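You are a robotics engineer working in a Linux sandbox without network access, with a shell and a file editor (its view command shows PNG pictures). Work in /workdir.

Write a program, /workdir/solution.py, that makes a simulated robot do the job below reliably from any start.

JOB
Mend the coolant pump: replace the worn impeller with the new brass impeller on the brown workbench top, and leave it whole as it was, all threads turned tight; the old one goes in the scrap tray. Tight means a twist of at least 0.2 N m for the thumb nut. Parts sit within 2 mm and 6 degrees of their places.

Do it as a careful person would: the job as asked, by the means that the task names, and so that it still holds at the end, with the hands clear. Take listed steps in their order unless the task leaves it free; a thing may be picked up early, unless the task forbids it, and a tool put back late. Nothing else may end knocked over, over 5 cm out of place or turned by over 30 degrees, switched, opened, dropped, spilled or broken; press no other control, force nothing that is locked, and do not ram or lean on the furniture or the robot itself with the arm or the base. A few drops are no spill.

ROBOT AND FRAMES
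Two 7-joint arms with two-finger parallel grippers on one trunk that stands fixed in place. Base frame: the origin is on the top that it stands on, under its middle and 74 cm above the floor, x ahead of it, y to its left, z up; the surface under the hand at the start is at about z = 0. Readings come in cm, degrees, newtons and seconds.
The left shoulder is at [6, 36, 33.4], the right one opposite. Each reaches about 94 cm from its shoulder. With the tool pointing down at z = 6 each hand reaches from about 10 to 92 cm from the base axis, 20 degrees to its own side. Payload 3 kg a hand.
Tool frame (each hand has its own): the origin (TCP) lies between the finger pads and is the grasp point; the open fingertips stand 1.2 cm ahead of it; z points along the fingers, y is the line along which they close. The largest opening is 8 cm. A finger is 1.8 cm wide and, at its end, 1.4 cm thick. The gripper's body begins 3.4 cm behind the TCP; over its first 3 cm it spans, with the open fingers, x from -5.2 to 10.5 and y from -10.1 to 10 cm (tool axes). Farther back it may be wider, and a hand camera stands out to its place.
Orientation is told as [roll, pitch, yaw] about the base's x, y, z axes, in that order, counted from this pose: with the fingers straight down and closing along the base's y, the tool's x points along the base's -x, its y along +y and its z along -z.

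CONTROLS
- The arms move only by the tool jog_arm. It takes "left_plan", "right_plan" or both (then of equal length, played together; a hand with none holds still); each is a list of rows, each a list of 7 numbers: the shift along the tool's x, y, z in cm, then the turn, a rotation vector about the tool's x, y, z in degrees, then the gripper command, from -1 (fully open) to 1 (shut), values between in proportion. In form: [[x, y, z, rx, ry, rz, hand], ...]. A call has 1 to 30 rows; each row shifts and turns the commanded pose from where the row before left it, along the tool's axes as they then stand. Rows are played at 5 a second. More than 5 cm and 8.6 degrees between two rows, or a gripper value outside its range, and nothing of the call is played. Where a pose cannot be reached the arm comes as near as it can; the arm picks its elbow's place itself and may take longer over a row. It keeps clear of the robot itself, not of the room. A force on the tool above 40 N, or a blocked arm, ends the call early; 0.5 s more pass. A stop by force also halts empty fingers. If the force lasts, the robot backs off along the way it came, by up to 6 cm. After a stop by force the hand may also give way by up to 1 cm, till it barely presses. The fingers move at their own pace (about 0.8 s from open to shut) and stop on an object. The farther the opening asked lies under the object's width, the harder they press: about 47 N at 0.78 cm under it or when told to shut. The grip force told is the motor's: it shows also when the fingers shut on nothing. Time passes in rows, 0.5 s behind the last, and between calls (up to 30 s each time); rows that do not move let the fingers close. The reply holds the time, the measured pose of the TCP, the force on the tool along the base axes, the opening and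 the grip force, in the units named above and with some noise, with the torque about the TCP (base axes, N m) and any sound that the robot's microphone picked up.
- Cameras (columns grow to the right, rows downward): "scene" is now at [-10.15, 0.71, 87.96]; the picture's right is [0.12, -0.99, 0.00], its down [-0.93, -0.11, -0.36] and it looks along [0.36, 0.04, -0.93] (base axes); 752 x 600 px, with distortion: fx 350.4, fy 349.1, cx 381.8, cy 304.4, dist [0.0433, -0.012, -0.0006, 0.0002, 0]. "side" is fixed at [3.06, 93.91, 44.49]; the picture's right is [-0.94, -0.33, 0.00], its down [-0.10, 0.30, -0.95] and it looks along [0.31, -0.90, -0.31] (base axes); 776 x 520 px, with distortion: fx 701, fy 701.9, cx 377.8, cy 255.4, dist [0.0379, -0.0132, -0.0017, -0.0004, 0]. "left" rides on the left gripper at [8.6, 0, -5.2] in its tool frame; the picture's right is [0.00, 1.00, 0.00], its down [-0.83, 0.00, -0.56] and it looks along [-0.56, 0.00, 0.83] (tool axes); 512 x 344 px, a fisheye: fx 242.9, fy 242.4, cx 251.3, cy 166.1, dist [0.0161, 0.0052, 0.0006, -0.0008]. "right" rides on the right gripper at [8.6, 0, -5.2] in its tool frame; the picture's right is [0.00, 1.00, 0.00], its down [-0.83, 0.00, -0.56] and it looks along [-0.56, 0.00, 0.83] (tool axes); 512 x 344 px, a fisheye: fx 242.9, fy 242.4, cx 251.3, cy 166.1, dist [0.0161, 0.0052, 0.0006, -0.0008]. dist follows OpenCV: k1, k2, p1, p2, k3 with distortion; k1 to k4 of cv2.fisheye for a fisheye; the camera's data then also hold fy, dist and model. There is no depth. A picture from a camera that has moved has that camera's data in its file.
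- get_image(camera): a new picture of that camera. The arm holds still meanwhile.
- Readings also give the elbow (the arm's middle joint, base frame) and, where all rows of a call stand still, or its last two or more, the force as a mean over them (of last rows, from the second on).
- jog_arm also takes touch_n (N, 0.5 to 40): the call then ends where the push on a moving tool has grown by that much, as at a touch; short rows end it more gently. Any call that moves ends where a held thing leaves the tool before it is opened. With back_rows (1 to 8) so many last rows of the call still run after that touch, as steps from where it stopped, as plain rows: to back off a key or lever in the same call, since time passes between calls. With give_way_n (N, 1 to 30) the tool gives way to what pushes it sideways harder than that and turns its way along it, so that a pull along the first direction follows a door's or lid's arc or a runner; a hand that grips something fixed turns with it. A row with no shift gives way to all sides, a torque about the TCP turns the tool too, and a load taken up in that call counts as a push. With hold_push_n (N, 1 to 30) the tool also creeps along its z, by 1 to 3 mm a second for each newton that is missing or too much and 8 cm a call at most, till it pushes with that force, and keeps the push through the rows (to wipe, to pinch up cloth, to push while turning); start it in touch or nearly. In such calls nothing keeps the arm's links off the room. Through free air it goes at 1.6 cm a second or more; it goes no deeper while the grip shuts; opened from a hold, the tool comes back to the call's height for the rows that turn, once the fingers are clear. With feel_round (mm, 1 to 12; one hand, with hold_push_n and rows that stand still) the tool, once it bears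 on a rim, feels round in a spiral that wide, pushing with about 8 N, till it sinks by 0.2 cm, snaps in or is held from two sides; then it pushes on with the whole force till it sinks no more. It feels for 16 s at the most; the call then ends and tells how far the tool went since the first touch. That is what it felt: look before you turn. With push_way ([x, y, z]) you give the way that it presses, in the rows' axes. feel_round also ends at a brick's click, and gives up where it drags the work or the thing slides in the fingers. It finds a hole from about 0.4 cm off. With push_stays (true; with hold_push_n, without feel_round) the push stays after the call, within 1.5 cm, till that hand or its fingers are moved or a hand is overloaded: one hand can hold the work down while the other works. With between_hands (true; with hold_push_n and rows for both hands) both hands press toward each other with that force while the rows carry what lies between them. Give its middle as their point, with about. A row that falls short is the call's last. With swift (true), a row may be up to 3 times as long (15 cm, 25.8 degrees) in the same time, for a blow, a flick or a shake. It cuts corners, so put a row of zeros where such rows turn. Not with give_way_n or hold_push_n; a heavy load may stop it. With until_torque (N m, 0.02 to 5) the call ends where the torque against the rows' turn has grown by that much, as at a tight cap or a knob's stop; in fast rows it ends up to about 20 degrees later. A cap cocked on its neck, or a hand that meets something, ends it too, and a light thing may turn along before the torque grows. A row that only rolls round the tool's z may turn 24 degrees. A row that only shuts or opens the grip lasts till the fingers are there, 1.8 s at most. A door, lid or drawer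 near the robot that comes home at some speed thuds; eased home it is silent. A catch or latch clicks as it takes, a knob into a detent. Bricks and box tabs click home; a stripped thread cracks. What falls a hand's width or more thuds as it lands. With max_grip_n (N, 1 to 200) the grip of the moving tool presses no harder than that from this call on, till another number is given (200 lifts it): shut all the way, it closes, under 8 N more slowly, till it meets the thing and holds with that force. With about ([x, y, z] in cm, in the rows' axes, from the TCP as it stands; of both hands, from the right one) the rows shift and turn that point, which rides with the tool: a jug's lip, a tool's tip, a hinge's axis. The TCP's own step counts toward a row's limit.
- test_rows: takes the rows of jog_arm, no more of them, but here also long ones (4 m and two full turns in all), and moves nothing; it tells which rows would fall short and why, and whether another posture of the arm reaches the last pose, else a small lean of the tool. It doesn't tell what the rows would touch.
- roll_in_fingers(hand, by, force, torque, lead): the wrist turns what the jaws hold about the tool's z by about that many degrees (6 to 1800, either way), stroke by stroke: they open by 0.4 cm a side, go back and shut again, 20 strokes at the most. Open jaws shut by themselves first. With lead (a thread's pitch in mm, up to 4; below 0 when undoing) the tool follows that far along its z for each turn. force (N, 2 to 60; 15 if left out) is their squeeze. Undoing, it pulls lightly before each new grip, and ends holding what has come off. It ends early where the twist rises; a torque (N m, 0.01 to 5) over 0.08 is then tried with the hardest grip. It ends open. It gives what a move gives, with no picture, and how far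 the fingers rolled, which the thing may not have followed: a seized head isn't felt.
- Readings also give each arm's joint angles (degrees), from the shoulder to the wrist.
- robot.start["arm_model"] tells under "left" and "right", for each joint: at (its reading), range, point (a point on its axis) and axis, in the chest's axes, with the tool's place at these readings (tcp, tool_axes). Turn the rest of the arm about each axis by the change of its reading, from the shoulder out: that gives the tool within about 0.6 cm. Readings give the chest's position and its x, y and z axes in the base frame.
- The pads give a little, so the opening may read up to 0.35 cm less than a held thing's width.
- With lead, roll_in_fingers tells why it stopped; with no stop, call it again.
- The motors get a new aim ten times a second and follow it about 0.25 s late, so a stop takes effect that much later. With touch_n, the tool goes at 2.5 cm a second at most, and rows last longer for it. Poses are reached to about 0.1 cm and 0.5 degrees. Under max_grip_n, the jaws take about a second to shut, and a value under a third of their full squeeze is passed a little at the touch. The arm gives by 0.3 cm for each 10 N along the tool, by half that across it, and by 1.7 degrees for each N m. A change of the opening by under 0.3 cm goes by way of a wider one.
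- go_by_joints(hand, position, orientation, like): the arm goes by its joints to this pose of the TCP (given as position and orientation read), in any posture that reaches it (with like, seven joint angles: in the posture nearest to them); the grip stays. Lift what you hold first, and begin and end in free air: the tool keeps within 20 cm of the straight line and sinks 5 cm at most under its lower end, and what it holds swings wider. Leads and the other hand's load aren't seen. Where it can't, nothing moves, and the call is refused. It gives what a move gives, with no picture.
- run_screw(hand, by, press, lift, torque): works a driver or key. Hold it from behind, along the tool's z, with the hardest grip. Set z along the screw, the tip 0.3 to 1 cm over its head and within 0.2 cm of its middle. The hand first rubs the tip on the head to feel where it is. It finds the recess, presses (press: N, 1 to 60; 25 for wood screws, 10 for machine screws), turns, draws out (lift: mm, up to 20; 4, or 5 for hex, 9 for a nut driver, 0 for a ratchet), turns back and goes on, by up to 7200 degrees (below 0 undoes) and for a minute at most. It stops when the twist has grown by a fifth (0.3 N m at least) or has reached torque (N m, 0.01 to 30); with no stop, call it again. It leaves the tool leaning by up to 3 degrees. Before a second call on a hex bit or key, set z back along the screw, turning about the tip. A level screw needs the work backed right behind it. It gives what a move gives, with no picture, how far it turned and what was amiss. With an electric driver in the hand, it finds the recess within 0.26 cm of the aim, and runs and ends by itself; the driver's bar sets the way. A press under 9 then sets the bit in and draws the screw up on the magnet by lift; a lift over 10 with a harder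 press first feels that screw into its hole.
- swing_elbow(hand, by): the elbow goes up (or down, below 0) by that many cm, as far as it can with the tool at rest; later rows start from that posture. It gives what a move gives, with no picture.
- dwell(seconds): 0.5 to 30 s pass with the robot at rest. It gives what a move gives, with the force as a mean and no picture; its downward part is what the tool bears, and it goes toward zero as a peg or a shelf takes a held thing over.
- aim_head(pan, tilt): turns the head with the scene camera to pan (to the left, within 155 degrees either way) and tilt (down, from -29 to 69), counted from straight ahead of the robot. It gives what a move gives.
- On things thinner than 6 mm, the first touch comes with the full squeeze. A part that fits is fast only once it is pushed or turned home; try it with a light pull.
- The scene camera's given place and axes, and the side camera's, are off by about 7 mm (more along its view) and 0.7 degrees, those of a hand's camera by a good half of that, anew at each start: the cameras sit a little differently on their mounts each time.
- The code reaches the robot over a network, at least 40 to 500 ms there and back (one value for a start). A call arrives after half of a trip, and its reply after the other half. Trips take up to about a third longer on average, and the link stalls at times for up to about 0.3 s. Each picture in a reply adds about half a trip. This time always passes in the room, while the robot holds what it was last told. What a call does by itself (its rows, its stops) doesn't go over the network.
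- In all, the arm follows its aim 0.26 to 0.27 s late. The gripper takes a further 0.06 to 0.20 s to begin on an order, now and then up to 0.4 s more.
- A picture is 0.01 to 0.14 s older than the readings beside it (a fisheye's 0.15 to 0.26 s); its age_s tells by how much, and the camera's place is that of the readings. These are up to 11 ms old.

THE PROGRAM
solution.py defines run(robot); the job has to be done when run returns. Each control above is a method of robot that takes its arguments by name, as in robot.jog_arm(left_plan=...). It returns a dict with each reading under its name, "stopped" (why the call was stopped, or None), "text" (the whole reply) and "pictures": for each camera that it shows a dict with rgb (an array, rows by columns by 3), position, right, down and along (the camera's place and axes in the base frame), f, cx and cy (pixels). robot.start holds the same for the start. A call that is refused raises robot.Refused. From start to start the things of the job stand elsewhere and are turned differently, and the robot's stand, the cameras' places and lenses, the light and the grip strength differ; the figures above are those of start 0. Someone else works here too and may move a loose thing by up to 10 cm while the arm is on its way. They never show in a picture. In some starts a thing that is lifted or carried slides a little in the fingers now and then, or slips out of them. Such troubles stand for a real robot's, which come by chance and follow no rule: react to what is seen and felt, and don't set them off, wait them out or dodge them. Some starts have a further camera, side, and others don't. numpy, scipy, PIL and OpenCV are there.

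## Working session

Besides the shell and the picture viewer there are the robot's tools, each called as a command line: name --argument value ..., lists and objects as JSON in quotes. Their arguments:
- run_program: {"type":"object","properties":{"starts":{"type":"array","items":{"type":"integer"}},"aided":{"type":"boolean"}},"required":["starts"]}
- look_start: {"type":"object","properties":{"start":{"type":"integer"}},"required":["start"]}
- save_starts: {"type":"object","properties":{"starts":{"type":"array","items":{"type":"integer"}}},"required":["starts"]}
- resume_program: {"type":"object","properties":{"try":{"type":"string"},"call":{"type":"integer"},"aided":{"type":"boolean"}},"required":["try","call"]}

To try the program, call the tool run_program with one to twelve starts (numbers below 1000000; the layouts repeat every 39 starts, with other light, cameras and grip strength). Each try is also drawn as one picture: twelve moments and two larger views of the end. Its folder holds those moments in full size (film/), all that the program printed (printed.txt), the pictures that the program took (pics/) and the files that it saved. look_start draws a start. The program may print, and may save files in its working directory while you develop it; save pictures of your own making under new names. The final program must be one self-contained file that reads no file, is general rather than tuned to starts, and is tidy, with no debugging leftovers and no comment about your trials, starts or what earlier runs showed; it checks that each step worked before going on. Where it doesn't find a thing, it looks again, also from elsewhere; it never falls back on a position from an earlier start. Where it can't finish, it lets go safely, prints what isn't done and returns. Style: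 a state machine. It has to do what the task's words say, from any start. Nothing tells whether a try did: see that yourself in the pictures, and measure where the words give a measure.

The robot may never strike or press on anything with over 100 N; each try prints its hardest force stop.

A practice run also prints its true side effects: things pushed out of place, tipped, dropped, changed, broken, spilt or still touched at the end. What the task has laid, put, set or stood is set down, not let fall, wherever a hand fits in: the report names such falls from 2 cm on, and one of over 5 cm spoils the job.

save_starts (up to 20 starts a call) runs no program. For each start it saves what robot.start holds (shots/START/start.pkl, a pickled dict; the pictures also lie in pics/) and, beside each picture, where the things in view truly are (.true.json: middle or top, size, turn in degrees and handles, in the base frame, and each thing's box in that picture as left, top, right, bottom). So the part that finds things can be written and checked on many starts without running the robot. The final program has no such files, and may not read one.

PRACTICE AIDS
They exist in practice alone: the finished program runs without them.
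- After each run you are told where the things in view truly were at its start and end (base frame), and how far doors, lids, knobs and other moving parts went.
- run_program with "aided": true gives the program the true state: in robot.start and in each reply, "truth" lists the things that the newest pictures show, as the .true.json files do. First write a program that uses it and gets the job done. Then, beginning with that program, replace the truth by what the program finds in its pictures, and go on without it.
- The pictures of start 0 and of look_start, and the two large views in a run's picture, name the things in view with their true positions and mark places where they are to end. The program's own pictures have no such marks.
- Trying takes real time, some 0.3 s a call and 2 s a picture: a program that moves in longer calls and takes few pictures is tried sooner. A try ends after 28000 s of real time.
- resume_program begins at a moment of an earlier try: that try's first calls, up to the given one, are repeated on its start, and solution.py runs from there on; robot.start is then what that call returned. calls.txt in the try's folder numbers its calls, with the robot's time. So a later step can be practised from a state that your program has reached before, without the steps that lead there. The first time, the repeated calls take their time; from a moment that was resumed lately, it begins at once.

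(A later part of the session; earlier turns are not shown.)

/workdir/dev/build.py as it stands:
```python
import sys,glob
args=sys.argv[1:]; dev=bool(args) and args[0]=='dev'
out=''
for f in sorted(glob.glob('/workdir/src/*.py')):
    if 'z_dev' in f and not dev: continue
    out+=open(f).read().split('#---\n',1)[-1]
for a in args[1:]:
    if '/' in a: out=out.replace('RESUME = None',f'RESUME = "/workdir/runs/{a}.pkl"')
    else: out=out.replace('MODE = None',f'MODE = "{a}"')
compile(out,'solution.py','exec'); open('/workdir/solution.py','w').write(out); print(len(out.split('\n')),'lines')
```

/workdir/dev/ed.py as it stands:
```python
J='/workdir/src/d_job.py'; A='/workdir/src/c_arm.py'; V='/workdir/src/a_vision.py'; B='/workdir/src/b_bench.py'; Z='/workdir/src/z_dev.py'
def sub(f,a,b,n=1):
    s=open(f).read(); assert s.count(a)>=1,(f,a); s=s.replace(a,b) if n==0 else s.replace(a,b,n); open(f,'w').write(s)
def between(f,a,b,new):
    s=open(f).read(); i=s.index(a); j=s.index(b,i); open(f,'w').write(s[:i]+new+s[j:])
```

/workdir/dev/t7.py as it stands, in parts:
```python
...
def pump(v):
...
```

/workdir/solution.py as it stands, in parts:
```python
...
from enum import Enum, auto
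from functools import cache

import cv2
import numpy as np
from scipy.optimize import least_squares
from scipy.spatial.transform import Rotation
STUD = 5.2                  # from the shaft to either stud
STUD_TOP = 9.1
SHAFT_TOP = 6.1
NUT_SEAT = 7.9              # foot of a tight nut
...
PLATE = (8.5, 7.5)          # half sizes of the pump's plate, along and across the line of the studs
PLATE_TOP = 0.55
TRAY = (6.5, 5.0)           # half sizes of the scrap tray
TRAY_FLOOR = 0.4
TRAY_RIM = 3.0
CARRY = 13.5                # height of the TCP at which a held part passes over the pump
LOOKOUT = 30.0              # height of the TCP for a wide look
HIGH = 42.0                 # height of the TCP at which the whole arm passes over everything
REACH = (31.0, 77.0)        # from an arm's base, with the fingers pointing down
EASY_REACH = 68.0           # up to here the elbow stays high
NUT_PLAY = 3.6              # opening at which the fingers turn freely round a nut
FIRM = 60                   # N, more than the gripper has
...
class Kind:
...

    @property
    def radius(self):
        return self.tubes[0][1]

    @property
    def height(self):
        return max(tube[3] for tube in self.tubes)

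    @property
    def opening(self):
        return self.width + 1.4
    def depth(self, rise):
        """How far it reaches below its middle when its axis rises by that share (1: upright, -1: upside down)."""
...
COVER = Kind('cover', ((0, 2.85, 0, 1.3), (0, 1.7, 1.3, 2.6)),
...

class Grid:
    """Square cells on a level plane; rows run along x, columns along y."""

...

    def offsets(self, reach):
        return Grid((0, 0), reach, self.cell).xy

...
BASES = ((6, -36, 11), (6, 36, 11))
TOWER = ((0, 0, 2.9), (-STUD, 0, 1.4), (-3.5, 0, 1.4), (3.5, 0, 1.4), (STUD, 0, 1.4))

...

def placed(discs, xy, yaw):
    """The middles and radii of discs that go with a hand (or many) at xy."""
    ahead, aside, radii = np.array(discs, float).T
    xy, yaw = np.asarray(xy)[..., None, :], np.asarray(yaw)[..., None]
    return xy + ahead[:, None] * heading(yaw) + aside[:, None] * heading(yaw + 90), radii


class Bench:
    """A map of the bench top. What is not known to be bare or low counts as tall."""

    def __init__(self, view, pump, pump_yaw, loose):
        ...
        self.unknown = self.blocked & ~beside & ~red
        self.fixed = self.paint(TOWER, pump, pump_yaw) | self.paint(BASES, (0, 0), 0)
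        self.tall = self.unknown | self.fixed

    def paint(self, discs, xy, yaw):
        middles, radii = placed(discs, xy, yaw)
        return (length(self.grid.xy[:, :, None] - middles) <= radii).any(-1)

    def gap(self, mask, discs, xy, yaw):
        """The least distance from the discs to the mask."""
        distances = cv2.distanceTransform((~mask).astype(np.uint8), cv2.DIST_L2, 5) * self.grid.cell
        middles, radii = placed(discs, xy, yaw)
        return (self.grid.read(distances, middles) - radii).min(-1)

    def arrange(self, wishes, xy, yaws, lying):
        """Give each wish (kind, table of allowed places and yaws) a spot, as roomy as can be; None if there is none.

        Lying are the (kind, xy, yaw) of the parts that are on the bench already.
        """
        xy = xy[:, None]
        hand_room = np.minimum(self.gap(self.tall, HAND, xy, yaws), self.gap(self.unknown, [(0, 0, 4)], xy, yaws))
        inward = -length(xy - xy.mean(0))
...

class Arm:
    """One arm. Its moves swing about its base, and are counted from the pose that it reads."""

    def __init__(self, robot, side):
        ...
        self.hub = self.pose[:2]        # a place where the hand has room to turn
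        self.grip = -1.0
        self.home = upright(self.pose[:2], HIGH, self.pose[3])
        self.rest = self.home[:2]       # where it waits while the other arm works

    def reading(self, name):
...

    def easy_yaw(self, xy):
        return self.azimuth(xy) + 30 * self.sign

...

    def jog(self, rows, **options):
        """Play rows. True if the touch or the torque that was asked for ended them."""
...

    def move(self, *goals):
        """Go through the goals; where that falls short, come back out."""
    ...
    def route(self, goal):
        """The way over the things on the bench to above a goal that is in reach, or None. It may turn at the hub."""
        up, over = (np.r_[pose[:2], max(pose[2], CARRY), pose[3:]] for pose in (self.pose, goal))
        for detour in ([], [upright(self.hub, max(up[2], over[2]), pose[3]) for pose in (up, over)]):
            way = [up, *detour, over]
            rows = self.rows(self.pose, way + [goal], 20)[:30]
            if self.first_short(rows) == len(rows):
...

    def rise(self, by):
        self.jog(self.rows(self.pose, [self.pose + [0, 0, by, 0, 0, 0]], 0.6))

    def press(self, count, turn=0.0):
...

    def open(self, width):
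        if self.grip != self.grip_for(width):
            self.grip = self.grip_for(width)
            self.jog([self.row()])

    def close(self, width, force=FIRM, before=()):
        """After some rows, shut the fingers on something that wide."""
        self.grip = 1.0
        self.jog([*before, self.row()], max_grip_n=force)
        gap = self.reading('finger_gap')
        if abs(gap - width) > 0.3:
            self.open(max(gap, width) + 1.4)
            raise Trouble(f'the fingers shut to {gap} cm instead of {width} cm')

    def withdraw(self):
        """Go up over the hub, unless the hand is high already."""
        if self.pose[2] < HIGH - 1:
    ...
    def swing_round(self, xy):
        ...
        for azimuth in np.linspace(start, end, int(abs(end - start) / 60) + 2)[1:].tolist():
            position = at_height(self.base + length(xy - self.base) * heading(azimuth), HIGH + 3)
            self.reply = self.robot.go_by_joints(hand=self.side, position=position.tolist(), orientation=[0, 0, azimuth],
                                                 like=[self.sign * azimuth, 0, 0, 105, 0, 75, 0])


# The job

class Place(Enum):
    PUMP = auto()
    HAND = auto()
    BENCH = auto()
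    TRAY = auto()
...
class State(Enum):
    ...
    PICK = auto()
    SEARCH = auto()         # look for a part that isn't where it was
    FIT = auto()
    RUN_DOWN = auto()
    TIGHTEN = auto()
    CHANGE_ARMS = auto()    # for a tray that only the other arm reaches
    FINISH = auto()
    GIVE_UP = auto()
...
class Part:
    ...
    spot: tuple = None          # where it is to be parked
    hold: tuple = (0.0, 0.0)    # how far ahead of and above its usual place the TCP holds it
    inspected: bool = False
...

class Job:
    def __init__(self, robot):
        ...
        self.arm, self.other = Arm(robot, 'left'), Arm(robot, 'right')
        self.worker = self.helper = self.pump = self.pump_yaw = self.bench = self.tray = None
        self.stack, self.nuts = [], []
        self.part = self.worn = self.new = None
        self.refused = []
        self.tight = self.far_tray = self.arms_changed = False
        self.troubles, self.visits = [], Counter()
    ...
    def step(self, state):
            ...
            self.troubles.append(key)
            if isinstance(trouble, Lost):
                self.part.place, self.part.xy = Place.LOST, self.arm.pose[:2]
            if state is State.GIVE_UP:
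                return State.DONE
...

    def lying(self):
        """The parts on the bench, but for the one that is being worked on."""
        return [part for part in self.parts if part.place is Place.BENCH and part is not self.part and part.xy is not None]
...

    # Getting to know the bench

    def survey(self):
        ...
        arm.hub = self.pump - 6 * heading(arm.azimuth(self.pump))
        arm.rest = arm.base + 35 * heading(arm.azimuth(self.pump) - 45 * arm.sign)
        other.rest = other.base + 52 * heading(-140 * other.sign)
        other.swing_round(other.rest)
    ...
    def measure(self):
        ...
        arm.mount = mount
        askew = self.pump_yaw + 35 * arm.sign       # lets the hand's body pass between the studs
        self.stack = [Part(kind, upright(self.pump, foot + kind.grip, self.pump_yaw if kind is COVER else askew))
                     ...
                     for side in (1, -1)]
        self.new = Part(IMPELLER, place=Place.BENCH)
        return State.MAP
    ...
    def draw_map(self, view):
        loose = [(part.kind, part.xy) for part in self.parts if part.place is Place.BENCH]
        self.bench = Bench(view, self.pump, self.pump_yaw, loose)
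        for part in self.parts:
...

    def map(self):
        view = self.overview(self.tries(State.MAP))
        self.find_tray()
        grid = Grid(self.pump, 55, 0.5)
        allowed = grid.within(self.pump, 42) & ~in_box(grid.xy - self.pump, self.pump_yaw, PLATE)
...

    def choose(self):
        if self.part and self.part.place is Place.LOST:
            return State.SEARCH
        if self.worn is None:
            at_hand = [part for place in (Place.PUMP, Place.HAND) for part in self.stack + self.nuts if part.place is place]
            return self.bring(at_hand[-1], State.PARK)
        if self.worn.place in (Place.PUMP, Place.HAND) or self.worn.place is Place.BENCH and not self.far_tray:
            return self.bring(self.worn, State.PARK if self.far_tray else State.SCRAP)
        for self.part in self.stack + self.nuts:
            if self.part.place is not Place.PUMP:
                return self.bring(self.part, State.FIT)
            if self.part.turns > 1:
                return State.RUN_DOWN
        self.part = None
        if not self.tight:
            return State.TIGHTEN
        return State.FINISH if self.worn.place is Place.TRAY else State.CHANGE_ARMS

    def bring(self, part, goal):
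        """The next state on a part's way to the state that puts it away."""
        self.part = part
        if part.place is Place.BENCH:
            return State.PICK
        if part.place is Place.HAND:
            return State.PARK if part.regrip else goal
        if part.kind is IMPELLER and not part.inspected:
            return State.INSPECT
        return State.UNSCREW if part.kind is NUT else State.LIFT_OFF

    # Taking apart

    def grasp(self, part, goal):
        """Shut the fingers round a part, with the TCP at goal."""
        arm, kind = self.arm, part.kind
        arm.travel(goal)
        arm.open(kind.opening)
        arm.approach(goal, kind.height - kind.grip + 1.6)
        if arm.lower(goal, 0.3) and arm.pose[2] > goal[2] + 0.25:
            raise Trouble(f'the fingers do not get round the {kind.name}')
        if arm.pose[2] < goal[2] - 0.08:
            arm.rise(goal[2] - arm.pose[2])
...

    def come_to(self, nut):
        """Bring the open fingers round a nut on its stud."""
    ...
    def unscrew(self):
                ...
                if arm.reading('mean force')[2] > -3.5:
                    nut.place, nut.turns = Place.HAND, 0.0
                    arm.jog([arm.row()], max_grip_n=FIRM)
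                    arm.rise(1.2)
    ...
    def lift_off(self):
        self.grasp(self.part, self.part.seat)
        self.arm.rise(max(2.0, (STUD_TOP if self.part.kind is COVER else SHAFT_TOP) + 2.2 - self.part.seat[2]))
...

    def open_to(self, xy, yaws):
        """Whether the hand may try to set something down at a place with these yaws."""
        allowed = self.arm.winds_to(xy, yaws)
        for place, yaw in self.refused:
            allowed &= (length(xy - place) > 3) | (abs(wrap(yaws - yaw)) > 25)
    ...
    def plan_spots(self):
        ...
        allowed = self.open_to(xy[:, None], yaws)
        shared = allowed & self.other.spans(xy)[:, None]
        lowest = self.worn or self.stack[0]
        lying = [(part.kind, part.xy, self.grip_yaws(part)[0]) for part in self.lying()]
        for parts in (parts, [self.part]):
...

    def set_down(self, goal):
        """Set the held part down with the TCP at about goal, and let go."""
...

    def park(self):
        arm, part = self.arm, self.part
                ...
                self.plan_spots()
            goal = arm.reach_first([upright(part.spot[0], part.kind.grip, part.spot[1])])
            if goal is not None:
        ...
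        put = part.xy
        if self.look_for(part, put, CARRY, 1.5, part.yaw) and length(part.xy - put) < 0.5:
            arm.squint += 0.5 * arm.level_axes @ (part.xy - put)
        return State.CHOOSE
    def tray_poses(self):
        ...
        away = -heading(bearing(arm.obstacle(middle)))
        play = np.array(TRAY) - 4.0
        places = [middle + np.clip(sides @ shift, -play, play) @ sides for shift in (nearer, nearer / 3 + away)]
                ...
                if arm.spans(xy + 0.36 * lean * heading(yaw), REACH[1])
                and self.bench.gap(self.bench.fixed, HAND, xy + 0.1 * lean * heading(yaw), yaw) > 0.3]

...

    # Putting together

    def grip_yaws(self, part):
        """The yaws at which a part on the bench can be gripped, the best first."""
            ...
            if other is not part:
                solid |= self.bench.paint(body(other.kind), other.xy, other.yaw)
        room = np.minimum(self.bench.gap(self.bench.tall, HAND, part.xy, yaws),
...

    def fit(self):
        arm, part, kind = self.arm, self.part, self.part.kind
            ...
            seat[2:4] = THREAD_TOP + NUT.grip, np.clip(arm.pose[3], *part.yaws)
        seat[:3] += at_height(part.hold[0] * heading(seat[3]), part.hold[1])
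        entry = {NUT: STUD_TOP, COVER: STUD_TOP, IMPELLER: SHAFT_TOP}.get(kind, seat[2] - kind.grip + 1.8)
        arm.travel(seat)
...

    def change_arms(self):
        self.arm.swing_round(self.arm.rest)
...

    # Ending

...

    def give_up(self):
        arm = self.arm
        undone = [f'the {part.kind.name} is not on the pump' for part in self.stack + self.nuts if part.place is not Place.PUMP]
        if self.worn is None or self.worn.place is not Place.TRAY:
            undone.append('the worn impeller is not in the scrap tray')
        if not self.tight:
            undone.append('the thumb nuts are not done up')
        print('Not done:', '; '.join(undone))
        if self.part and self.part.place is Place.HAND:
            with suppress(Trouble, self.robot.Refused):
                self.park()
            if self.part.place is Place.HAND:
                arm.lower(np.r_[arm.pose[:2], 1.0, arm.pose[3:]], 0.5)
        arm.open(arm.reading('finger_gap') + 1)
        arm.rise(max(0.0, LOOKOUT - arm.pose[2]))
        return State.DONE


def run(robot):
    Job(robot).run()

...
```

```bash
cd /workdir/dev; cat > p1.py <<'E'
from ed import *
# ---------- vision
sub(V,"from functools import cache\n","from functools import cache\nfrom itertools import product\n")
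sub(V,"""NUT_PLAY = 3.6 ""","""LEANS = np.arange(-30, 51, 10)      # with which the hand's body stays off the bench; above 0 its camera goes up
MEETING = (42.0, 0.0, 45.0)         # where one hand gives a part to the other
NUT_PLAY = 3.6 """)
sub(V,'''    @property
    def opening(self):
''','''    @property
    def perch(self):
        return self.grip - self.height / 2

    @property
    def opening(self):
''')
sub(V,'''    def offsets(self, reach):
''','''    def paint(self, discs, xy, yaw):
        middles, radii = placed(discs, xy, yaw)
        return (length(self.xy[:, :, None] - middles) <= radii).any(-1)

    def distances(self, mask):
        return cv2.distanceTransform((~mask).astype(np.uint8), cv2.DIST_L2, 5) * self.cell

    def gap(self, mask, discs, xy, yaw=0.0):
        """The least distance from the discs to the mask."""
        middles, radii = placed(discs, xy, yaw)
        return (self.read(self.distances(mask), middles) - radii).min(-1)

    def offsets(self, reach):
''')
sub(V,'''class Grid:
''','''def placed(discs, xy, yaw):
    """The middles and radii of discs (ahead, aside, radius) that go with a hand, or many, at xy."""
    ahead, aside, radii = np.array(discs, float).T
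    xy, yaw = np.asarray(xy)[..., None, :], np.asarray(yaw)[..., None]
    return xy + ahead[:, None] * heading(yaw) + aside[:, None] * heading(yaw + 90), radii


class Grid:
''')
s=open(V).read()+'''

def lug_way(views, middle, axis):
    """The direction of the line through the lugs of a cover that lies any way up."""
    ways = heading(np.arange(0, 360, 3)) @ frame(axis)[:2]
    spokes = middle - 0.2 * axis + np.linspace(3.3, 6, 10)[:, None, None] * ways
    teal = np.mean([view.shows('teal', spokes[..., :2], spokes[..., 2]) for view in views], (0, 1)).reshape(2, -1)
    return ways[np.argmax(gaussian_filter1d(teal.prod(0) ** 2, 2, mode='wrap'))]
'''
open(V,'w').write(s)
sub(V,"from scipy.optimize","from scipy.ndimage import gaussian_filter1d\nfrom scipy.optimize")

# ---------- bench
between(B,"def placed(","    def arrange(",'''@cache
def hand_points(opening):
    """Points on the front of the fingers, the hand's body, its camera and the wrist, in the tool's axes."""
    def spread(ends, z):
        return np.linspace(*ends, int(np.ptp(ends) / (0.7 if z > -5 else 3)) + 2)

    inner = opening / 2
    faces = (((-0.9, 0.9), (inner, inner + 1.4), 1.2), ((-1, 1), (inner, inner + 2.4), -1),
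             ((-2.4, 2.4), (0, 10.2), -3.4), ((-3.2, 3.2), (0, 10.2), -4.4), ((-5.2, -3.2), (0, 2), -4.55),
             ((7, 9.6), (0, 2), -4.9), ((-6, 6), (0, 6), -11), ((-8, 8), (0, 8), -20))
    return np.array([(x, side * y, z) for xs, ys, z in faces for x, y, side in product(spread(xs, z), spread(ys, z), (-1, 1))])


class Bench:
    """A map of the bench top. What is not known to be bare or low counts as tall."""

    def __init__(self, view, pump, pump_yaw, tray, loose):
        self.grid = grid = Grid((30, 0), 65, 0.5)
        self.gap, self.paint = grid.gap, grid.paint
        small = np.any([grid.within(xy, 7 if kind is COVER else kind.radius + 1.8) for kind, xy in loose], 0)
        low = in_box(grid.xy - pump, pump_yaw, (PLATE[0] + 1.5, PLATE[1]), 2.5) | in_box(grid.xy - tray[0], tray[1], TRAY, 3)
        bases = grid.paint(BASES, (0, 0), 0)
        self.blocked = (view.share(grid, 'bench', 0, 1, 0) < 0.55) & ~small | in_box(grid.xy - pump, pump_yaw, PLATE)
        self.unknown = self.blocked & ~low
        self.fixed = grid.paint(TOWER, pump, pump_yaw) | bases
        self.tall = self.unknown | self.fixed
        self.heights = np.minimum(STEEP * grid.distances(~self.unknown & ~bases), LOOKOUT - 2)

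''')
sub(B,"TOWER = (","STEEP = 2.7     # how steeply unknown things are taken to rise from their edges\nHOUSING = ((-2.7, 0, 3.8), (0, 0, 4.0), (2.7, 0, 3.8))\nTOWER = (")
sub(B,"        self.gap, self.paint = grid.gap, grid.paint\n","")
s=open(B).read().replace('self.gap(','self.grid.gap(').replace('self.paint(','self.grid.paint(')
s+='''

class Relief:
    """How high things stand round a place: the bench's unknown things, and some (mask, top), all widened by a margin."""

    def __init__(self, grid, bench, shapes, margin):
        self.grid, self.heights = grid, bench.grid.read(bench.heights, grid.xy)
        for mask, top in shapes:
            self.heights = np.maximum(self.heights, np.float32(top) * (grid.distances(mask) <= margin))

    def clearance(self, points, places):
        """How far some points stay above everything, when they are carried to each of the places."""
        return (points[:, 2] - self.grid.read(self.heights, np.asarray(places)[..., None, :] + points[:, :2])).min(-1)
'''
open(B,'w').write(s)
s=open(J).read().replace('self.bench.gap(','self.bench.grid.gap(').replace('self.bench.paint(','self.bench.grid.paint('); open(J,'w').write(s)

# ---------- arm
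sub(A,'''class Arm:
''','''def into_tool(pose, lie):
    """A lie (a part's middle, its axis and the line through its lugs) in the tool's axes."""
    return (lie - np.outer([1, 0, 0], pose[:3])) @ tool_axes(pose)


def out_of_tool(pose, hold):
    return hold @ tool_axes(pose).T + np.outer([1, 0, 0], pose[:3])


class Arm:
''')
sub(A,'''        self.grip = -1.0
''','''        self.grip, self.holding = -1.0, False
''')
sub(A,'''        self.rest = self.home[:2]       # where it waits while the other arm works
''','''        self.ready = self.base + 36 * heading(20 * self.sign)
        self.rest = self.ready          # where it waits while the other arm works
''')
sub(A,'''    def easy_yaw(self, xy):
''','''    def suits(self, xy, yaw, lean):
        return self.winds_to(xy, yaw) & self.spans(xy + 0.36 * lean * heading(yaw), REACH[1])

    def strain(self, xy, yaw, lean):
        """How awkward a pose is: it is easier to lean the wrist towards the base than away from it."""
        outward = lean * heading(yaw - self.azimuth(xy))[..., 0]
        return 0.004 * abs(lean) + 0.012 * np.maximum(outward, 0) + 0.001 * abs(yaw - self.easy_yaw(xy))

    def easy_yaw(self, xy):
''')
between(A,"    def jog(self","    def move(self",'''    def note(self, reply, may_stop=False):
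        """Take in the reply to a move; True if the move was stopped, where it may be."""
        self.reply, reason = reply, reply['stopped'] or ''
        if self.holding and ('left the tool' in reason or self.reading('finger_gap') < 0.6):
            self.holding = False
            raise Lost('the part has left the fingers')
        if reason and not may_stop:
            raise Trouble(reason)
        return bool(reason)

    def jog(self, rows, **options):
        """Play rows. True if the touch or the torque that was asked for ended them."""
        may_stop = 'touch_n' in options or 'until_torque' in options
        return any(self.note(self.robot.jog_arm(**{f'{self.side}_plan': rows[first:first + 30]}, **options), may_stop)
                   for first in range(0, len(rows), 30))

''')
between(A,"        up, over = (np.r_","            rows = self.rows(self.pose, way",'''        level = np.clip(max(self.pose[2], goal[2]), CARRY, LOOKOUT)
        up, across, over = (np.r_[pose[:2], max(pose[2], z), pose[3:]] for pose, z in
                            ((self.pose, level), (goal, level), (goal, CARRY)))
        for detour in ([], [upright(self.hub, max(up[2], across[2]), pose[3]) for pose in (up, across)]):
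            way = [up, *detour, across, over]
''')
sub(A,'''    def rise(self, by):
        self.jog(self.rows(self.pose, [self.pose + [0, 0, by, 0, 0, 0]], 0.6))
''','''    def rise(self, by, **options):
        self.jog(self.rows(self.pose, [self.pose + [0, 0, by, 0, 0, 0]], 0.6), **options)
''')
between(A,"    def open(self","    def withdraw(",'''    def open(self, width):
        if self.grip != self.grip_for(width):
            self.grip, self.holding = self.grip_for(width), False
            self.jog([self.row()])

    def close(self, width, force=FIRM, before=(), tolerance=0.3):
        """After some rows, shut the fingers on something that wide."""
        self.grip, self.holding = 1.0, False
        self.jog([*before, self.row()], max_grip_n=force)
        gap = self.reading('finger_gap')
        if abs(gap - width) > tolerance:
            self.open(max(gap, width) + 1.4)
            raise Trouble(f'the fingers shut to {gap} cm instead of {width:.2f} cm')
        self.holding = True

''')
s=open(A).read(); i=s.index("            position = at_height(self.base + length(xy")
s=s[:i]+'''            position = at_height(self.base + length(xy - self.base) * heading(azimuth), HIGH + 3)
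            self.go_by_joints(position, [0, 0, azimuth], [self.sign * azimuth, 0, 0, 105, 0, 75, 0])

    def hold_out(self, position):
        """Point the fingers level at the other arm, whose fingers then lie crosswise to them."""
        yaw, wrist = (0, 3) if self.side == 'right' else (180, 93)
        self.go_by_joints(position, [90, 45, yaw], [22, -14, 3, 144, 107, 71, wrist])

    def go_by_joints(self, position, orientation, like):
        self.note(self.robot.go_by_joints(hand=self.side, position=list(map(float, position)), orientation=orientation, like=like))
'''
open(A,'w').write(s)

# ---------- job
sub(J,'''    SEARCH = auto()         # look for a part that isn't where it was
''','')
sub(J,'''    CHANGE_ARMS = auto()    # for a tray that only the other arm reaches
''','''    SEARCH = auto()         # look for a part that has fallen or isn't where it was
    RETRIEVE = auto()       # take it up as it lies
    HAND_OVER = auto()      # turn it over by giving it to the other hand
    STAND_UP = auto()       # set it down as upright as can be
''')
between(J,"    hold: tuple","class Job",'''    lie: np.ndarray = None      # once it was lost: its middle, its axis and the line through its lugs
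    hold: np.ndarray = None     # the same in the axes of the hand that holds it
    inspected: bool = False
    regrip: bool = False        # it has to be set down and taken anew before it is fitted
    misses: int = 0             # tries to pick it up since it was last held
    yaws: list = None           # of a nut: the range in which the hand can turn it
    turns: float = 0.0          # of a nut: how far it stands above tight

    @property
    def site(self):
        """Where it stands, the height of its foot, and its yaw."""
        on_pump = self.place is Place.PUMP
        return (self.seat[:2], self.seat[2] - self.kind.grip, self.seat[3]) if on_pump else (self.xy, 0.0, self.yaw)

    def under(self, pose):
        """How it lies if it is gripped as usual in an upright pose."""
        return np.array([pose[:3] - [0, 0, self.kind.perch], [0, 0, 1], at_height(heading(pose[3]), 0)])

    def resting(self, xy, floor, yaw, lean=0.0):
        """The pose in which it rests on a floor at xy while it is held."""
        middle, axis, _ = out_of_tool(upright((0, 0), 0, yaw, lean), self.hold)
        return upright(xy - middle[:2], floor + self.kind.depth(axis[2]) - middle[2], yaw, lean)

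    def passes(self, hold):
        """Whether it is upside down in a hold, with room for the other hand's fingers."""
        return hold[1, 2] > 0.94 and (self.kind is not COVER or abs(hold[2, 0]) < 0.8)


def detour(rise):
    """How much remains to be done for a part that is set down with its axis rising by that share."""
    tilt = np.degrees(np.arccos(np.clip(rise, -1, 1)))
    return np.minimum(tilt / 40, 1.8 + (180 - tilt) / 60)


''')
sub(J,"        self.worker = self.helper = self.pump = self.pump_yaw = self.bench = self.tray = None\n",
      "        self.worker = self.helper = self.scrapper = None\n        self.pump = self.pump_yaw = self.port = self.bench = self.tray = None\n")
sub(J,"self.tight = self.far_tray = self.arms_changed = False","self.tight = False")
sub(J,'''            if isinstance(trouble, Lost):
                self.part.place, self.part.xy = Place.LOST, self.arm.pose[:2]
''','''            if isinstance(trouble, Lost) and self.held:
                self.part.place, self.part.xy = Place.LOST, (self.part.xy + self.arm.pose[:2]) / 2
''')
sub(J,'''    def lying(self):
''','''    @property
    def held(self):
        return self.part is not None and self.part.place is Place.HAND

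    def standing(self):
        """The parts whose places are known, but for the one that is being worked on."""
        return [part for part in self.parts if part.place is Place.PUMP or part.place is Place.TRAY] + self.lying()

    def lying(self):
''')
sub(J,'''    # Getting to know the bench
''','''    def use(self, arm):
        """Let an arm take over from the other."""
        if arm is not self.arm:
            self.arm.swing_round(self.arm.rest)
            self.arm, self.other = arm, self.arm
            arm.swing_round(arm.hub)

    # Getting to know the bench
''')
sub(J,"        arm.rest = arm.base + 35 * heading(arm.azimuth(self.pump) - 45 * arm.sign)\n","        self.scrapper = arm\n")
between(J,"        askew = self.pump_yaw","        self.new = Part(",'''        sides = self.pump + PORT * heading(self.pump_yaw + np.array([-90, 90]))
        self.port = max(sides, key=lambda side: sum(view.shows('brass', Grid(side, 1, 0.1).xy, 1.3).sum() for view in views))
        askew = self.pump_yaw + 35 * arm.sign       # lets the hand's body pass between the studs
        self.stack = [Part(kind, upright(self.pump, foot + kind.grip, self.pump_yaw if kind is COVER else askew), xy=self.pump)
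                      for kind, foot in STACK]
        studs = self.pump + STUD * heading(self.pump_yaw + np.array([0, 180]))
        self.nuts = [Part(NUT, upright(xy, NUT_SEAT + NUT.grip, askew), xy=xy) for xy in studs]
''')
sub(V,"STUD_TOP = 9.1\n","PORT = 5.7                  # from the shaft to the brass port at the pump's side\nSTUD_TOP = 9.1\n")
between(J,"        self.bench = Bench(","    def map(self",'''        self.bench = Bench(view, self.pump, self.pump_yaw, self.tray, loose)
        xy = self.free_places(shared=True)
        room = self.bench.grid.gap(self.bench.tall, [(0, 0, 0)], xy)
        self.helper.hub = xy[np.argmax(np.minimum(room, 14) + 0.3 * np.minimum(length(xy - self.helper.base), 42))]
        for part in self.parts:
            part.spot = None

    def open_way(self, xy):
        """Whether the hand gets from the pump to a place without rising over something."""
        return self.bench.grid.gap(self.bench.unknown, [(0, 0, 4)], np.linspace(self.pump + 0 * xy, xy, 15)).min(0) > 0

    def free_places(self, shared):
        """Places round the pump that are easy to get to, for the worker or for both arms."""
        xy = Grid(self.pump.round(), 40, 1.5).xy.reshape(-1, 2)
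        xy = xy[self.worker.spans(xy) & (xy[:, 0] > 9) & self.open_way(xy)]
        return xy[self.helper.spans(xy) & (length(xy - self.worker.rest) > 22)] if shared else xy

    def find_tray(self):
        """Look round from over the hub for the scrap tray."""
        arm = self.arm
        for turn in (-30, 45, -120, 120):
            view = arm.look_from(arm.hub, LOOKOUT, arm.easy_yaw(arm.hub) + turn * arm.sign)
            tray = spot_tray(view, Grid(self.pump, 50, 0.4))
            if tray:
                return tray
        raise Trouble('the scrap tray is not to be seen')

''')
sub(J,"        self.find_tray()\n        grid = Grid(self.pump, 55","        self.tray = self.find_tray()\n        grid = Grid(self.pump, 55")
between(J,"    def choose(self","    def come_to(",'''    def choose(self):
        if self.part and self.part.place is Place.LOST:
            return State.SEARCH
        if self.tight and self.worn.place is Place.TRAY:
            return State.FINISH
        if not self.held:
            self.use(self.picker)
        if self.worn is None:
            at_hand = [part for place in (Place.PUMP, Place.HAND) for part in self.stack + self.nuts if part.place is place]
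            return self.bring(at_hand[-1], State.PARK)
        waits = self.worn.place is Place.BENCH and self.picker is not self.scrapper
        if self.worn.place is not Place.TRAY and not waits:
            return self.bring(self.worn, State.SCRAP if self.arm is self.scrapper else State.PARK)
        for self.part in self.stack + self.nuts:
            if self.part.place is not Place.PUMP:
                return self.bring(self.part, State.FIT)
            if self.part.turns > 1:
                return State.RUN_DOWN
        self.part = None
        return State.TIGHTEN

    @property
    def picker(self):
        """The arm that takes up the next part. One that only brings the worn impeller to the tray comes last."""
        return self.scrapper if self.tight else self.worker

    def bring(self, part, goal):
        """The next state on a part's way to the state that puts it away."""
        self.part = part
        if part.place is Place.BENCH:
            return State.PICK
        if part.place is Place.HAND and part.regrip and goal is not State.SCRAP:
            return State.HAND_OVER if part.passes(part.hold) else State.STAND_UP
        if part.place is Place.HAND:
            return goal
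        if part.kind is IMPELLER and not part.inspected:
            return State.INSPECT
        return State.UNSCREW if part.kind is NUT else State.LIFT_OFF

    # Taking apart

    def take(self, lie):
        """Note that the hand holds the part; the fingers have drawn it to their middle."""
        part = self.part
        part.place, part.hold, part.misses = Place.HAND, into_tool(self.arm.pose, lie), 0
        part.hold[0, 1] = 0.0

    def surround(self, goal, opening, top):
        """From above a goal, bring the open fingers round a part that reaches up to top."""
        arm = self.arm
        arm.open(opening)
        arm.approach(goal, top + 1.6 - goal[2])
        if arm.lower(goal, 0.3) and arm.pose[2] > goal[2] + 0.25:
            raise Trouble(f'the fingers do not get round the {self.part.kind.name}')
        if arm.pose[2] < goal[2] - 0.08:
            arm.rise(goal[2] - arm.pose[2])

    def grasp(self, goal):
        """Grip an upright part as usual, with the TCP at goal."""
        kind = self.part.kind
        self.arm.travel(goal)
        self.surround(goal, kind.opening, goal[2] - kind.grip + kind.height)
        self.arm.close(kind.width)
        self.take(self.part.under(goal))

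''')
sub(J,"                    nut.place, nut.turns = Place.HAND, 0.0\n","                    self.take(nut.under(arm.pose))\n                    nut.turns = 0.0\n")
sub(J,"self.grasp(self.part, self.part.seat)","self.grasp(self.part.seat)")
sub(J,"shared = allowed & self.other.spans(xy)[:, None]","shared = allowed & self.helper.spans(xy)[:, None]")
sub(J,"self.grip_yaws(part)[0]) for part in self.lying()]","self.grip_yaws(part)[0][0]) for part in self.lying()]")
between(J,"    def set_down(","    def park(",'''    def set_down(self, goal, give=0.8):
        """Lower the held part to goal, or by give further if it doesn't rest yet, and let go."""
        arm, part = self.arm, self.part
        if arm.lower(goal + [0, 0, 1.0, 0, 0, 0], 0.5):
            self.refused.append((goal[:2], goal[3]))
            raise Trouble(f'the {part.kind.name} does not come to rest where it should')
        arm.lower(goal - [0, 0, give, 0, 0, 0], 0.2)
        part.xy, part.yaw = out_of_tool(arm.pose, part.hold)[0, :2], arm.pose[3]
        arm.open(arm.reading('finger_gap') + 1.4)
        part.place, part.regrip = Place.LOST, False     # until it is seen

''')
sub(J,"goal = arm.reach_first([upright(part.spot[0], part.kind.grip, part.spot[1])])","goal = arm.reach_first([part.resting(part.spot[0], 0.0, part.spot[1])])")
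sub(J,'''        if self.look_for(part, put, CARRY, 1.5, part.yaw) and length(part.xy - put) < 0.5:
            arm.squint''','''        if self.look_for(part, put, CARRY, 1.0, part.yaw) and length(part.xy - put) < 0.6:
            part.place = Place.BENCH
            arm.squint''')
between(J,"        play = np.array(TRAY) - 4.0","    # Putting together",'''        play = np.maximum(np.array(TRAY) - 3.0 - arm.reading('finger_gap') / 2, 0)
        places = [middle + np.clip(sides @ shift, -play, play) @ sides for shift in (nearer, nearer / 3 + away)]
        yaws = arm.safe_yaw(middle) + np.array(sorted(range(-330, 331, 30), key=abs))
        return [self.worn.resting(xy, TRAY_FLOOR, yaw, lean)
                for lean in (0, 8, -8, 16, -16, 24) for xy in places for yaw in yaws[self.open_to(xy, yaws)]
                if arm.suits(xy, yaw, lean) and self.bench.grid.gap(self.bench.fixed, HAND, xy + 0.1 * lean * heading(yaw), yaw) > 0.3]

    def scrap(self):
        arm = self.arm
        leave_it = arm is self.worker and self.helper.spans(self.tray[0]) and not arm.spans(self.tray[0])
        goal = None if leave_it else arm.reach_first(self.tray_poses())
        if goal is None:
            if arm is self.helper:
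                raise Trouble('neither arm reaches the scrap tray')
            self.scrapper = self.helper
            return State.CHOOSE
        expected = self.tray[0]
        self.tray = spot_tray(arm.look(), Grid(expected, 22, 0.25)) or self.find_tray()
        if length(self.tray[0] - expected) > 1.0 or length(arm.pose[:2] - goal[:2]) > 1.5:
            raise Trouble('the scrap tray is not where it was')
        self.set_down(goal)
        arm.travel(goal)
        if locate(arm.look(), WORN, self.worn.xy, 2.0, TRAY_FLOOR) is not None:
            self.worn.place = Place.TRAY
        return State.CHOOSE

''')
between(J,"    def grip_yaws(","    def fit(self",'''    def solid(self, but):
        """Where the bench is taken up by anything but one part."""
        return np.any([self.bench.blocked] + [self.bench.grid.paint(body(part.kind), part.xy, part.yaw)
                                              for part in self.lying() if part is not but], 0)

    def grip_yaws(self, part):
        """The yaws at which a part on the bench can be gripped, the best first, and whether the hand has room there."""
        grid, yaws = self.bench.grid, part.yaw + part.kind.period * np.arange(-12, 13)
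        yaws = yaws[self.picker.winds_to(part.xy, yaws)]
        room = np.minimum(grid.gap(self.bench.tall, HAND, part.xy, yaws), grid.gap(self.solid(part), fingers(part.kind), part.xy, yaws))
        order = np.argsort(0.001 * abs(yaws - part.yaw) - np.minimum(room, 0.7))
        return yaws[order], room[order] > -0.5

    def pick(self):
        arm, part, expected = self.arm, self.part, self.part.xy
        part.place = Place.LOST     # until it is seen
        part.misses += 1
        yaws, roomy = self.grip_yaws(part)
        yaw = next((yaw for yaw in yaws[roomy][:8] if arm.route(upright(part.xy, part.kind.grip, yaw))), None)
        if yaw is None:
            raise Trouble(f'the {part.kind.name} cannot be gripped as usual')
        if not self.look_for(part, expected, CARRY, 3, yaw):
            raise Trouble(f'the {part.kind.name} is not where it was')
        if arm is self.helper and not arm.squint.any() and length(part.xy - expected) < 1.5:
            arm.squint, part.xy = arm.level_axes @ (part.xy - expected), expected
        turn = wrap(part.yaw - yaw, part.kind.period)
        if length(part.xy - expected) > 1.5 or abs(turn) > 10:
            return State.PICK
        self.grasp(upright(part.xy, part.kind.grip, yaw + turn))
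        return State.CHOOSE

''')
sub(J,"        seat[:3] += at_height(part.hold[0] * heading(seat[3]), part.hold[1])\n","        seat[:3] += part.under(seat)[0] - out_of_tool(seat, part.hold)[0]\n")
between(J,"    def change_arms(","    # Ending",'''    # Getting a lost part back

    def lookouts(self):
        """Places from which to look for the lost part, the likeliest first."""
        part, tries = self.part, self.tries(State.SEARCH)
        yield part.xy + 5 * min(tries, 1) * heading(120 * tries)
        self.use(self.worker)
        grid = Grid(self.pump, 55, 0.5)
        allowed = grid.within(self.pump, 45) & ~in_box(grid.xy - self.pump, self.pump_yaw, PLATE)
        yield from spot_parts(self.overview(tries), grid, part.kind, allowed & self.vacant(at_height(grid.xy, 1.0), 2.5))
        ring = self.pump + 22 * heading(np.arange(0, 360, 90) + 45 * tries)
        yield from sorted(ring, key=lambda xy: length(xy - part.xy))

    def vacant(self, points, apart=1.3):
        """Whether the middle of the lost part can be at these points: on the bench or the pump, and in no other thing."""
        xy, z = points[..., :2], points[..., 2]
        distance, ground = length(xy - self.pump), self.bench.grid.read(self.bench.heights, xy)
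        free = (z > np.where(distance < 3.5, 2.4, 0.5)) & (z > ground - 2.5) & ((z < 4.2) | (distance < 8))
        others = [at_height(part.site[0], part.site[1] + part.kind.height / 2) for part in self.standing()
                  if part.place is not Place.PUMP or part.kind.tubes == self.part.kind.tubes]
        for middle in [at_height(self.port, 1.3), *others]:
            free &= length(points - middle) > apart
        return free

    def views_round(self, xy, z):
        """Views of a place from three sides."""
        self.use(self.worker if length(xy - self.worker.base) < REACH[1] + 10 else self.helper)
        return [self.arm.look_from(xy, z, self.arm.safe_yaw(xy) + turn) for turn in (-80, 0, 80)]

    def sighting(self, views, near):
        """How well the lost part fits the views near a point, and how it lies there. On the pump it shows less well."""
        kind = self.part.kind
        raised = in_box(near[:2] - self.pump, self.pump_yaw, PLATE, kind.radius) or self.in_tray(near[:2])
        middle, axis, score = fit_pose(views, kind, near, self.vacant, (0, 0.5) if raised else (0,), 0.5 * (self.arm is self.helper))
        return score + 0.25 * (middle[2] > 4), np.array([middle, axis, lug_way(views, middle, axis)])

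    def look_round(self, near):
        """The best sighting of the lost part round a place, checked from close by."""
        views = self.views_round(near, LOOKOUT)
        sightings = [self.sighting(views, point) for point in spot_strays(views, self.part.kind, near, self.vacant, 5)]
        score, lie = max(sightings, key=lambda sighting: sighting[0], default=(0, None))
        if score < FAINT:
            return score, lie
        xy, z = lie[0, :2], lie[0, 2]
        return self.sighting(self.views_round(xy, max(CARRY + 1, z + 9) if self.open_way(xy) else LOOKOUT), lie[0])

    def in_tray(self, xy):
        return in_box(xy - self.tray[0], self.tray[1], TRAY, -1.5)

    def search(self):
        part, best = self.part, FAINT
        for near in self.lookouts():
            with suppress(Trouble):
                score, lie = self.look_round(near)
                if score > best:
                    best, part.lie = score, lie
            if best > SURE:
                break
        if best == FAINT:
            raise Trouble(f'the {part.kind.name} is not to be seen')
        middle, axis, lugs = part.lie
        part.xy = middle[:2]
        if part.kind is COVER:
            part.yaw = bearing(lugs)
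        if part is self.worn and self.in_tray(part.xy):
            part.place = Place.TRAY
            return State.CHOOSE
        stands = axis[2] > 0.99 and middle[2] < part.kind.height / 2 + 0.3 and self.grip_yaws(part)[1].any()
        if not (stands and part.misses < 3 and self.picker.spans(part.xy, REACH[1]) and self.open_way(part.xy)):
            return State.RETRIEVE
        part.place = Place.BENCH
        for other in self.parts:
            other.spot = None
        return State.CHOOSE

    def relief(self, margin):
        """The heights of everything but the part that is being worked on."""
        grid = Grid(self.pump, 55, 0.2)
        tray = grid.xy - self.tray[0], self.tray[1], TRAY
        shapes = [(in_box(grid.xy - self.pump, self.pump_yaw, PLATE), PLATE_TOP), (in_box(*tray), TRAY_FLOOR),
                  (in_box(*tray) & ~in_box(*tray, -0.6), TRAY_RIM), (grid.paint(HOUSING, self.pump, self.pump_yaw), STACK[1][1]),
                  (grid.within(self.port, 1.0), 2.0), (grid.within(self.pump, 0.55), SHAFT_TOP)]
        shapes += [(grid.within(nut.seat[:2], 0.3), STUD_TOP) for nut in self.nuts]
        for part in self.standing():
            xy, foot, yaw = part.site
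            shapes += [(grid.paint(body(part.kind), xy, yaw), foot + 1.3)]
            shapes += [(grid.within(xy, outer), foot + top) for _, outer, _, top in part.kind.tubes]
        return Relief(grid, self.bench, shapes, margin)

    def grips(self, arm):
        """The ways for an arm to grip the lost part clear of everything else, the best first: pose, width and opening."""
        part, kind, options = self.part, self.part.kind, []
        middle, axis, _ = part.lie
        for margin, play, cramp in ((0.7, 2.2, 0.0), (0.3, 1.2, 0.5)):
            relief = self.relief(margin)
            for yaw, lean in product(self.pump_yaw + np.arange(-355, 360, 10), LEANS):
                pose = upright(middle[:2], middle[2], yaw, lean)
                axes, hold = tool_axes(pose), into_tool(pose, part.lie)
                usual = hold[1, 2] < -0.5
                pinch = kind.grip - 0.5 + 0.6 * abs(hold[1, 0]) if usual else np.mean(kind.tubes[0][2:])
                width = kind.width if usual else 2 * kind.radius
                pose[:3] += (pinch - kind.height / 2) * axis - 0.5 * axes[:, 2]
                if not (arm.suits(pose[:2], yaw, lean) and self.open_to(pose[:2], yaw, arm)):
                    continue
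                lack = max(0.0, 0.15 - pose[2] - relief.clearance(hand_points(width + play) @ axes.T, pose[:2]))
                if lack < 0.65 and (kind is not COVER or abs(hold[2, 1]) < 0.8):
                    work = 0.9 if part.passes(hold) else detour(heading(LEANS - 90) @ hold[1, ::2]).min()
                    cost = work + cramp + lack + 4 * abs(hold[1, 1]) + arm.strain(pose[:2], yaw, lean)
                    options.append((cost, pose + [0, 0, lack, 0, 0, 0], width, width + play))
        return [grip for _, *grip in sorted(options, key=lambda option: option[0])[:60]]

    def retrieve(self):
        part, (middle, axis, _) = self.part, self.part.lie
        height = CARRY if self.open_way(part.xy) else LOOKOUT
        for arm in (self.worker, self.helper):
            for goal, width, opening in self.grips(arm):
                self.use(arm)
                if arm.pose[2] < height - 1:
                    arm.rise(height - arm.pose[2])
                if arm.reach_first([goal]) is None:
                    continue
                self.refused.append((goal[:2], goal[3]))    # unless it works
                self.surround(goal, opening, middle[2] + part.kind.depth(-axis[2]))
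                arm.close(width, tolerance=0.7)
                self.refused.pop()
                self.take(part.lie)
                part.regrip = True
                arm.rise(height - arm.pose[2], give_way_n=4)
                return State.CHOOSE
        raise Trouble(f'the {part.kind.name} lies where no hand can grip it')

    def hand_over(self):
        giver, taker, part = self.arm, self.other, self.part
        try:
            giver.swing_round(giver.hub)
            giver.hold_out(MEETING)
            lie, ahead = out_of_tool(giver.pose, part.hold), tool_axes(giver.pose)[:, 2]
            goal = lie[0] + part.kind.perch * ahead
            taker.swing_round(taker.ready)
            taker.hold_out(goal + 12 * ahead)
            taker.open(part.kind.width + 2.2)
            taker.settle(np.r_[goal + 12 * ahead, taker.pose[3:]])
            giver.jog([giver.row()])
            taker.jog([taker.row(rise=-1.5)] * 5)
            if taker.lower(np.r_[goal, taker.pose[3:]], 0.3) and length(taker.pose[:3] - goal) > 0.5:
                raise Trouble(f'the fingers do not get round the {part.kind.name}')
            taker.close(part.kind.width, tolerance=0.5)
            giver.open(2 * part.kind.radius + 1.6)
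            self.arm, self.other = taker, giver
            lie[1] = ahead
            self.take(lie)
            part.xy = self.arm.hub
        finally:
            if abs(self.other.pose[5]) > 45:
                self.other.jog([self.other.row(rise=1.0)] * 10)
            self.other.swing_round(self.other.ready)
            self.other.swing_round(self.other.rest)
            self.arm.swing_round(self.arm.hub)
        return State.CHOOSE

    def standing_poses(self):
        """Poses that set the held part down with room round it, the best first, and how far the hand stays clear in each."""
        arm, part, grid, options = self.arm, self.part, self.bench.grid, []
        relief, points, solid = self.relief(0.5), hand_points(arm.reading('finger_gap') + 1.4), self.solid(part)
        planned = np.any([solid] + [grid.paint(body(other.kind) + fingers(other.kind), *other.spot) for other in self.parts
                                    if other.spot and other.place is Place.PUMP and self.worn is None], 0)
        places = self.free_places(shared=arm is self.helper or self.scrapper is self.helper and part is self.worn)
        remote = 0.01 * length(places - self.pump) - 0.1 * np.minimum(grid.gap(self.bench.tall, [(0, 0, 0)], places), 11)
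        remote -= sum(0.2 * np.minimum(grid.gap(mask, [(0, 0, part.kind.radius)], places), 4) for mask in (solid, planned))
        best = np.argsort(remote)[:60]
        for yaw, lean in product(self.pump_yaw + np.arange(-360, 360, 15), LEANS):
            usable = best[arm.suits(places[best], yaw, lean) & self.open_to(places[best], yaw, arm)]
            xy, pose = places[usable], part.resting((0, 0), 0.0, yaw, lean)
            _, axis, lugs = out_of_tool(pose, part.hold)
            clear = relief.clearance(pose[:3] + points @ tool_axes(pose).T, xy) - 0.1
            room = grid.gap(solid, body(part.kind), xy, bearing(lugs))
            cost = detour(axis[2]) + remote[usable] + arm.strain(xy, yaw, lean) - np.minimum(clear, 0) - 0.5 * np.minimum(room, 2)
            options += [(cost[k], pose + np.r_[xy[k], max(0, -clear[k]), 0, 0, 0], np.clip(clear[k], 0, 0.8))
                        for k in np.argsort(cost)[:2] if clear[k] > -1.4 and room[k] > 0.2]
        return [option for _, *option in sorted(options, key=lambda option: option[0])[:60]]

    def stand_up(self):
        arm = self.arm
        for goal, give in self.standing_poses():
            if arm.reach_first([goal]) is not None:
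                self.set_down(goal, give)
                arm.rise(3.0)
                if goal[4]:
                    arm.swing_round(arm.hub)
                return State.CHOOSE
        raise Trouble('there is no room on the bench')

''')
between(J,"    def open_to(","        for place, yaw in self.refused",'''    def open_to(self, xy, yaws, arm=None):
        """Whether the hand may try a place with these yaws."""
        allowed = (arm or self.arm).winds_to(xy, yaws)
''')
sub(V,"NUT_PLAY = 3.6 ","FAINT, SURE = 0.35, 0.55            # how well a lost part has to fit the views: at least, and to end the search\nNUT_PLAY = 3.6 ")
between(J,"    def give_up(self","def run(robot",'''    def give_up(self):
        arm = self.arm
        undone = [f'the {name} is not on the pump' for name in dict.fromkeys(
            part.kind.name for part in self.stack + self.nuts if part.place is not Place.PUMP)]
        if self.worn is None or self.worn.place is not Place.TRAY:
            undone.append('the worn impeller is not in the scrap tray')
        if not self.tight:
            undone.append('the thumb nuts are not known to be tight')
        print(f'Not done: {"; ".join(undone)}.')
        if self.held:
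            with suppress(Trouble, self.robot.Refused):
                self.stand_up()
        if self.held:
            arm.lower(np.r_[arm.pose[:2], 1.0, arm.pose[3:]], 0.2)
        arm.open(arm.reading('finger_gap') + 1)
        arm.rise(max(0.0, LOOKOUT - arm.pose[2]))
        return State.DONE


''')
E
python p1.py && cd .. && python dev/build.py dev && python -m pyflakes solution.py 2>/dev/null | head
```

```text
1894 lines
```

```bash
cd /workdir; wc -l src/*.py; grep -n "def " src/d_job.py | tr -s ' ' | cut -d'(' -f1 | tr '\n' ' '; python dev/build.py dev; python -c "import pyflakes" 
```

```text
  509 src/a_vision.py
   94 src/b_bench.py
  265 src/c_arm.py
  810 src/d_job.py
  223 src/z_dev.py
 1901 total
55: def site 60: def under 64: def resting 69: def passes 74:def detour 81: def __init__ 92: def run 97: def step 115: def parts 119: def held 122: def standing 126: def lying 130: def scene 141: def tries 144: def use 153: def survey 168: def measure 193: def overview 203: def draw_map 212: def open_way 216: def free_places 222: def find_tray 232: def map 243: def look_for 262: def choose 284: def picker 288: def bring 303: def take 309: def surround 319: def grasp 327: def come_to 338: def stroke 351: def unscrew 368: def inspect 383: def lift_off 388: def open_to 395: def plan_spots 416: def set_down 427: def park 448: def tray_poses 461: def scrap 482: def solid 487: def grip_yaws 495: def pick 513: def fit 541: def centre_on_shaft 549: def run_down 559: def turn_until 572: def tighten 592: def lookouts 603: def vacant 614: def views_round 619: def sighting 626: def look_round 636: def in_tray 639: def search 665: def relief 679: def grips 701: def retrieve 721: def hand_over 750: def standing_poses 771: def stand_up 784: def finish 790: def give_up 809:def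 run 1894 linesTraceback (most recent call last):
  File "<string>", line 1, in <module>
    import pyflakes
ModuleNotFoundError: No module named 'pyflakes'
```

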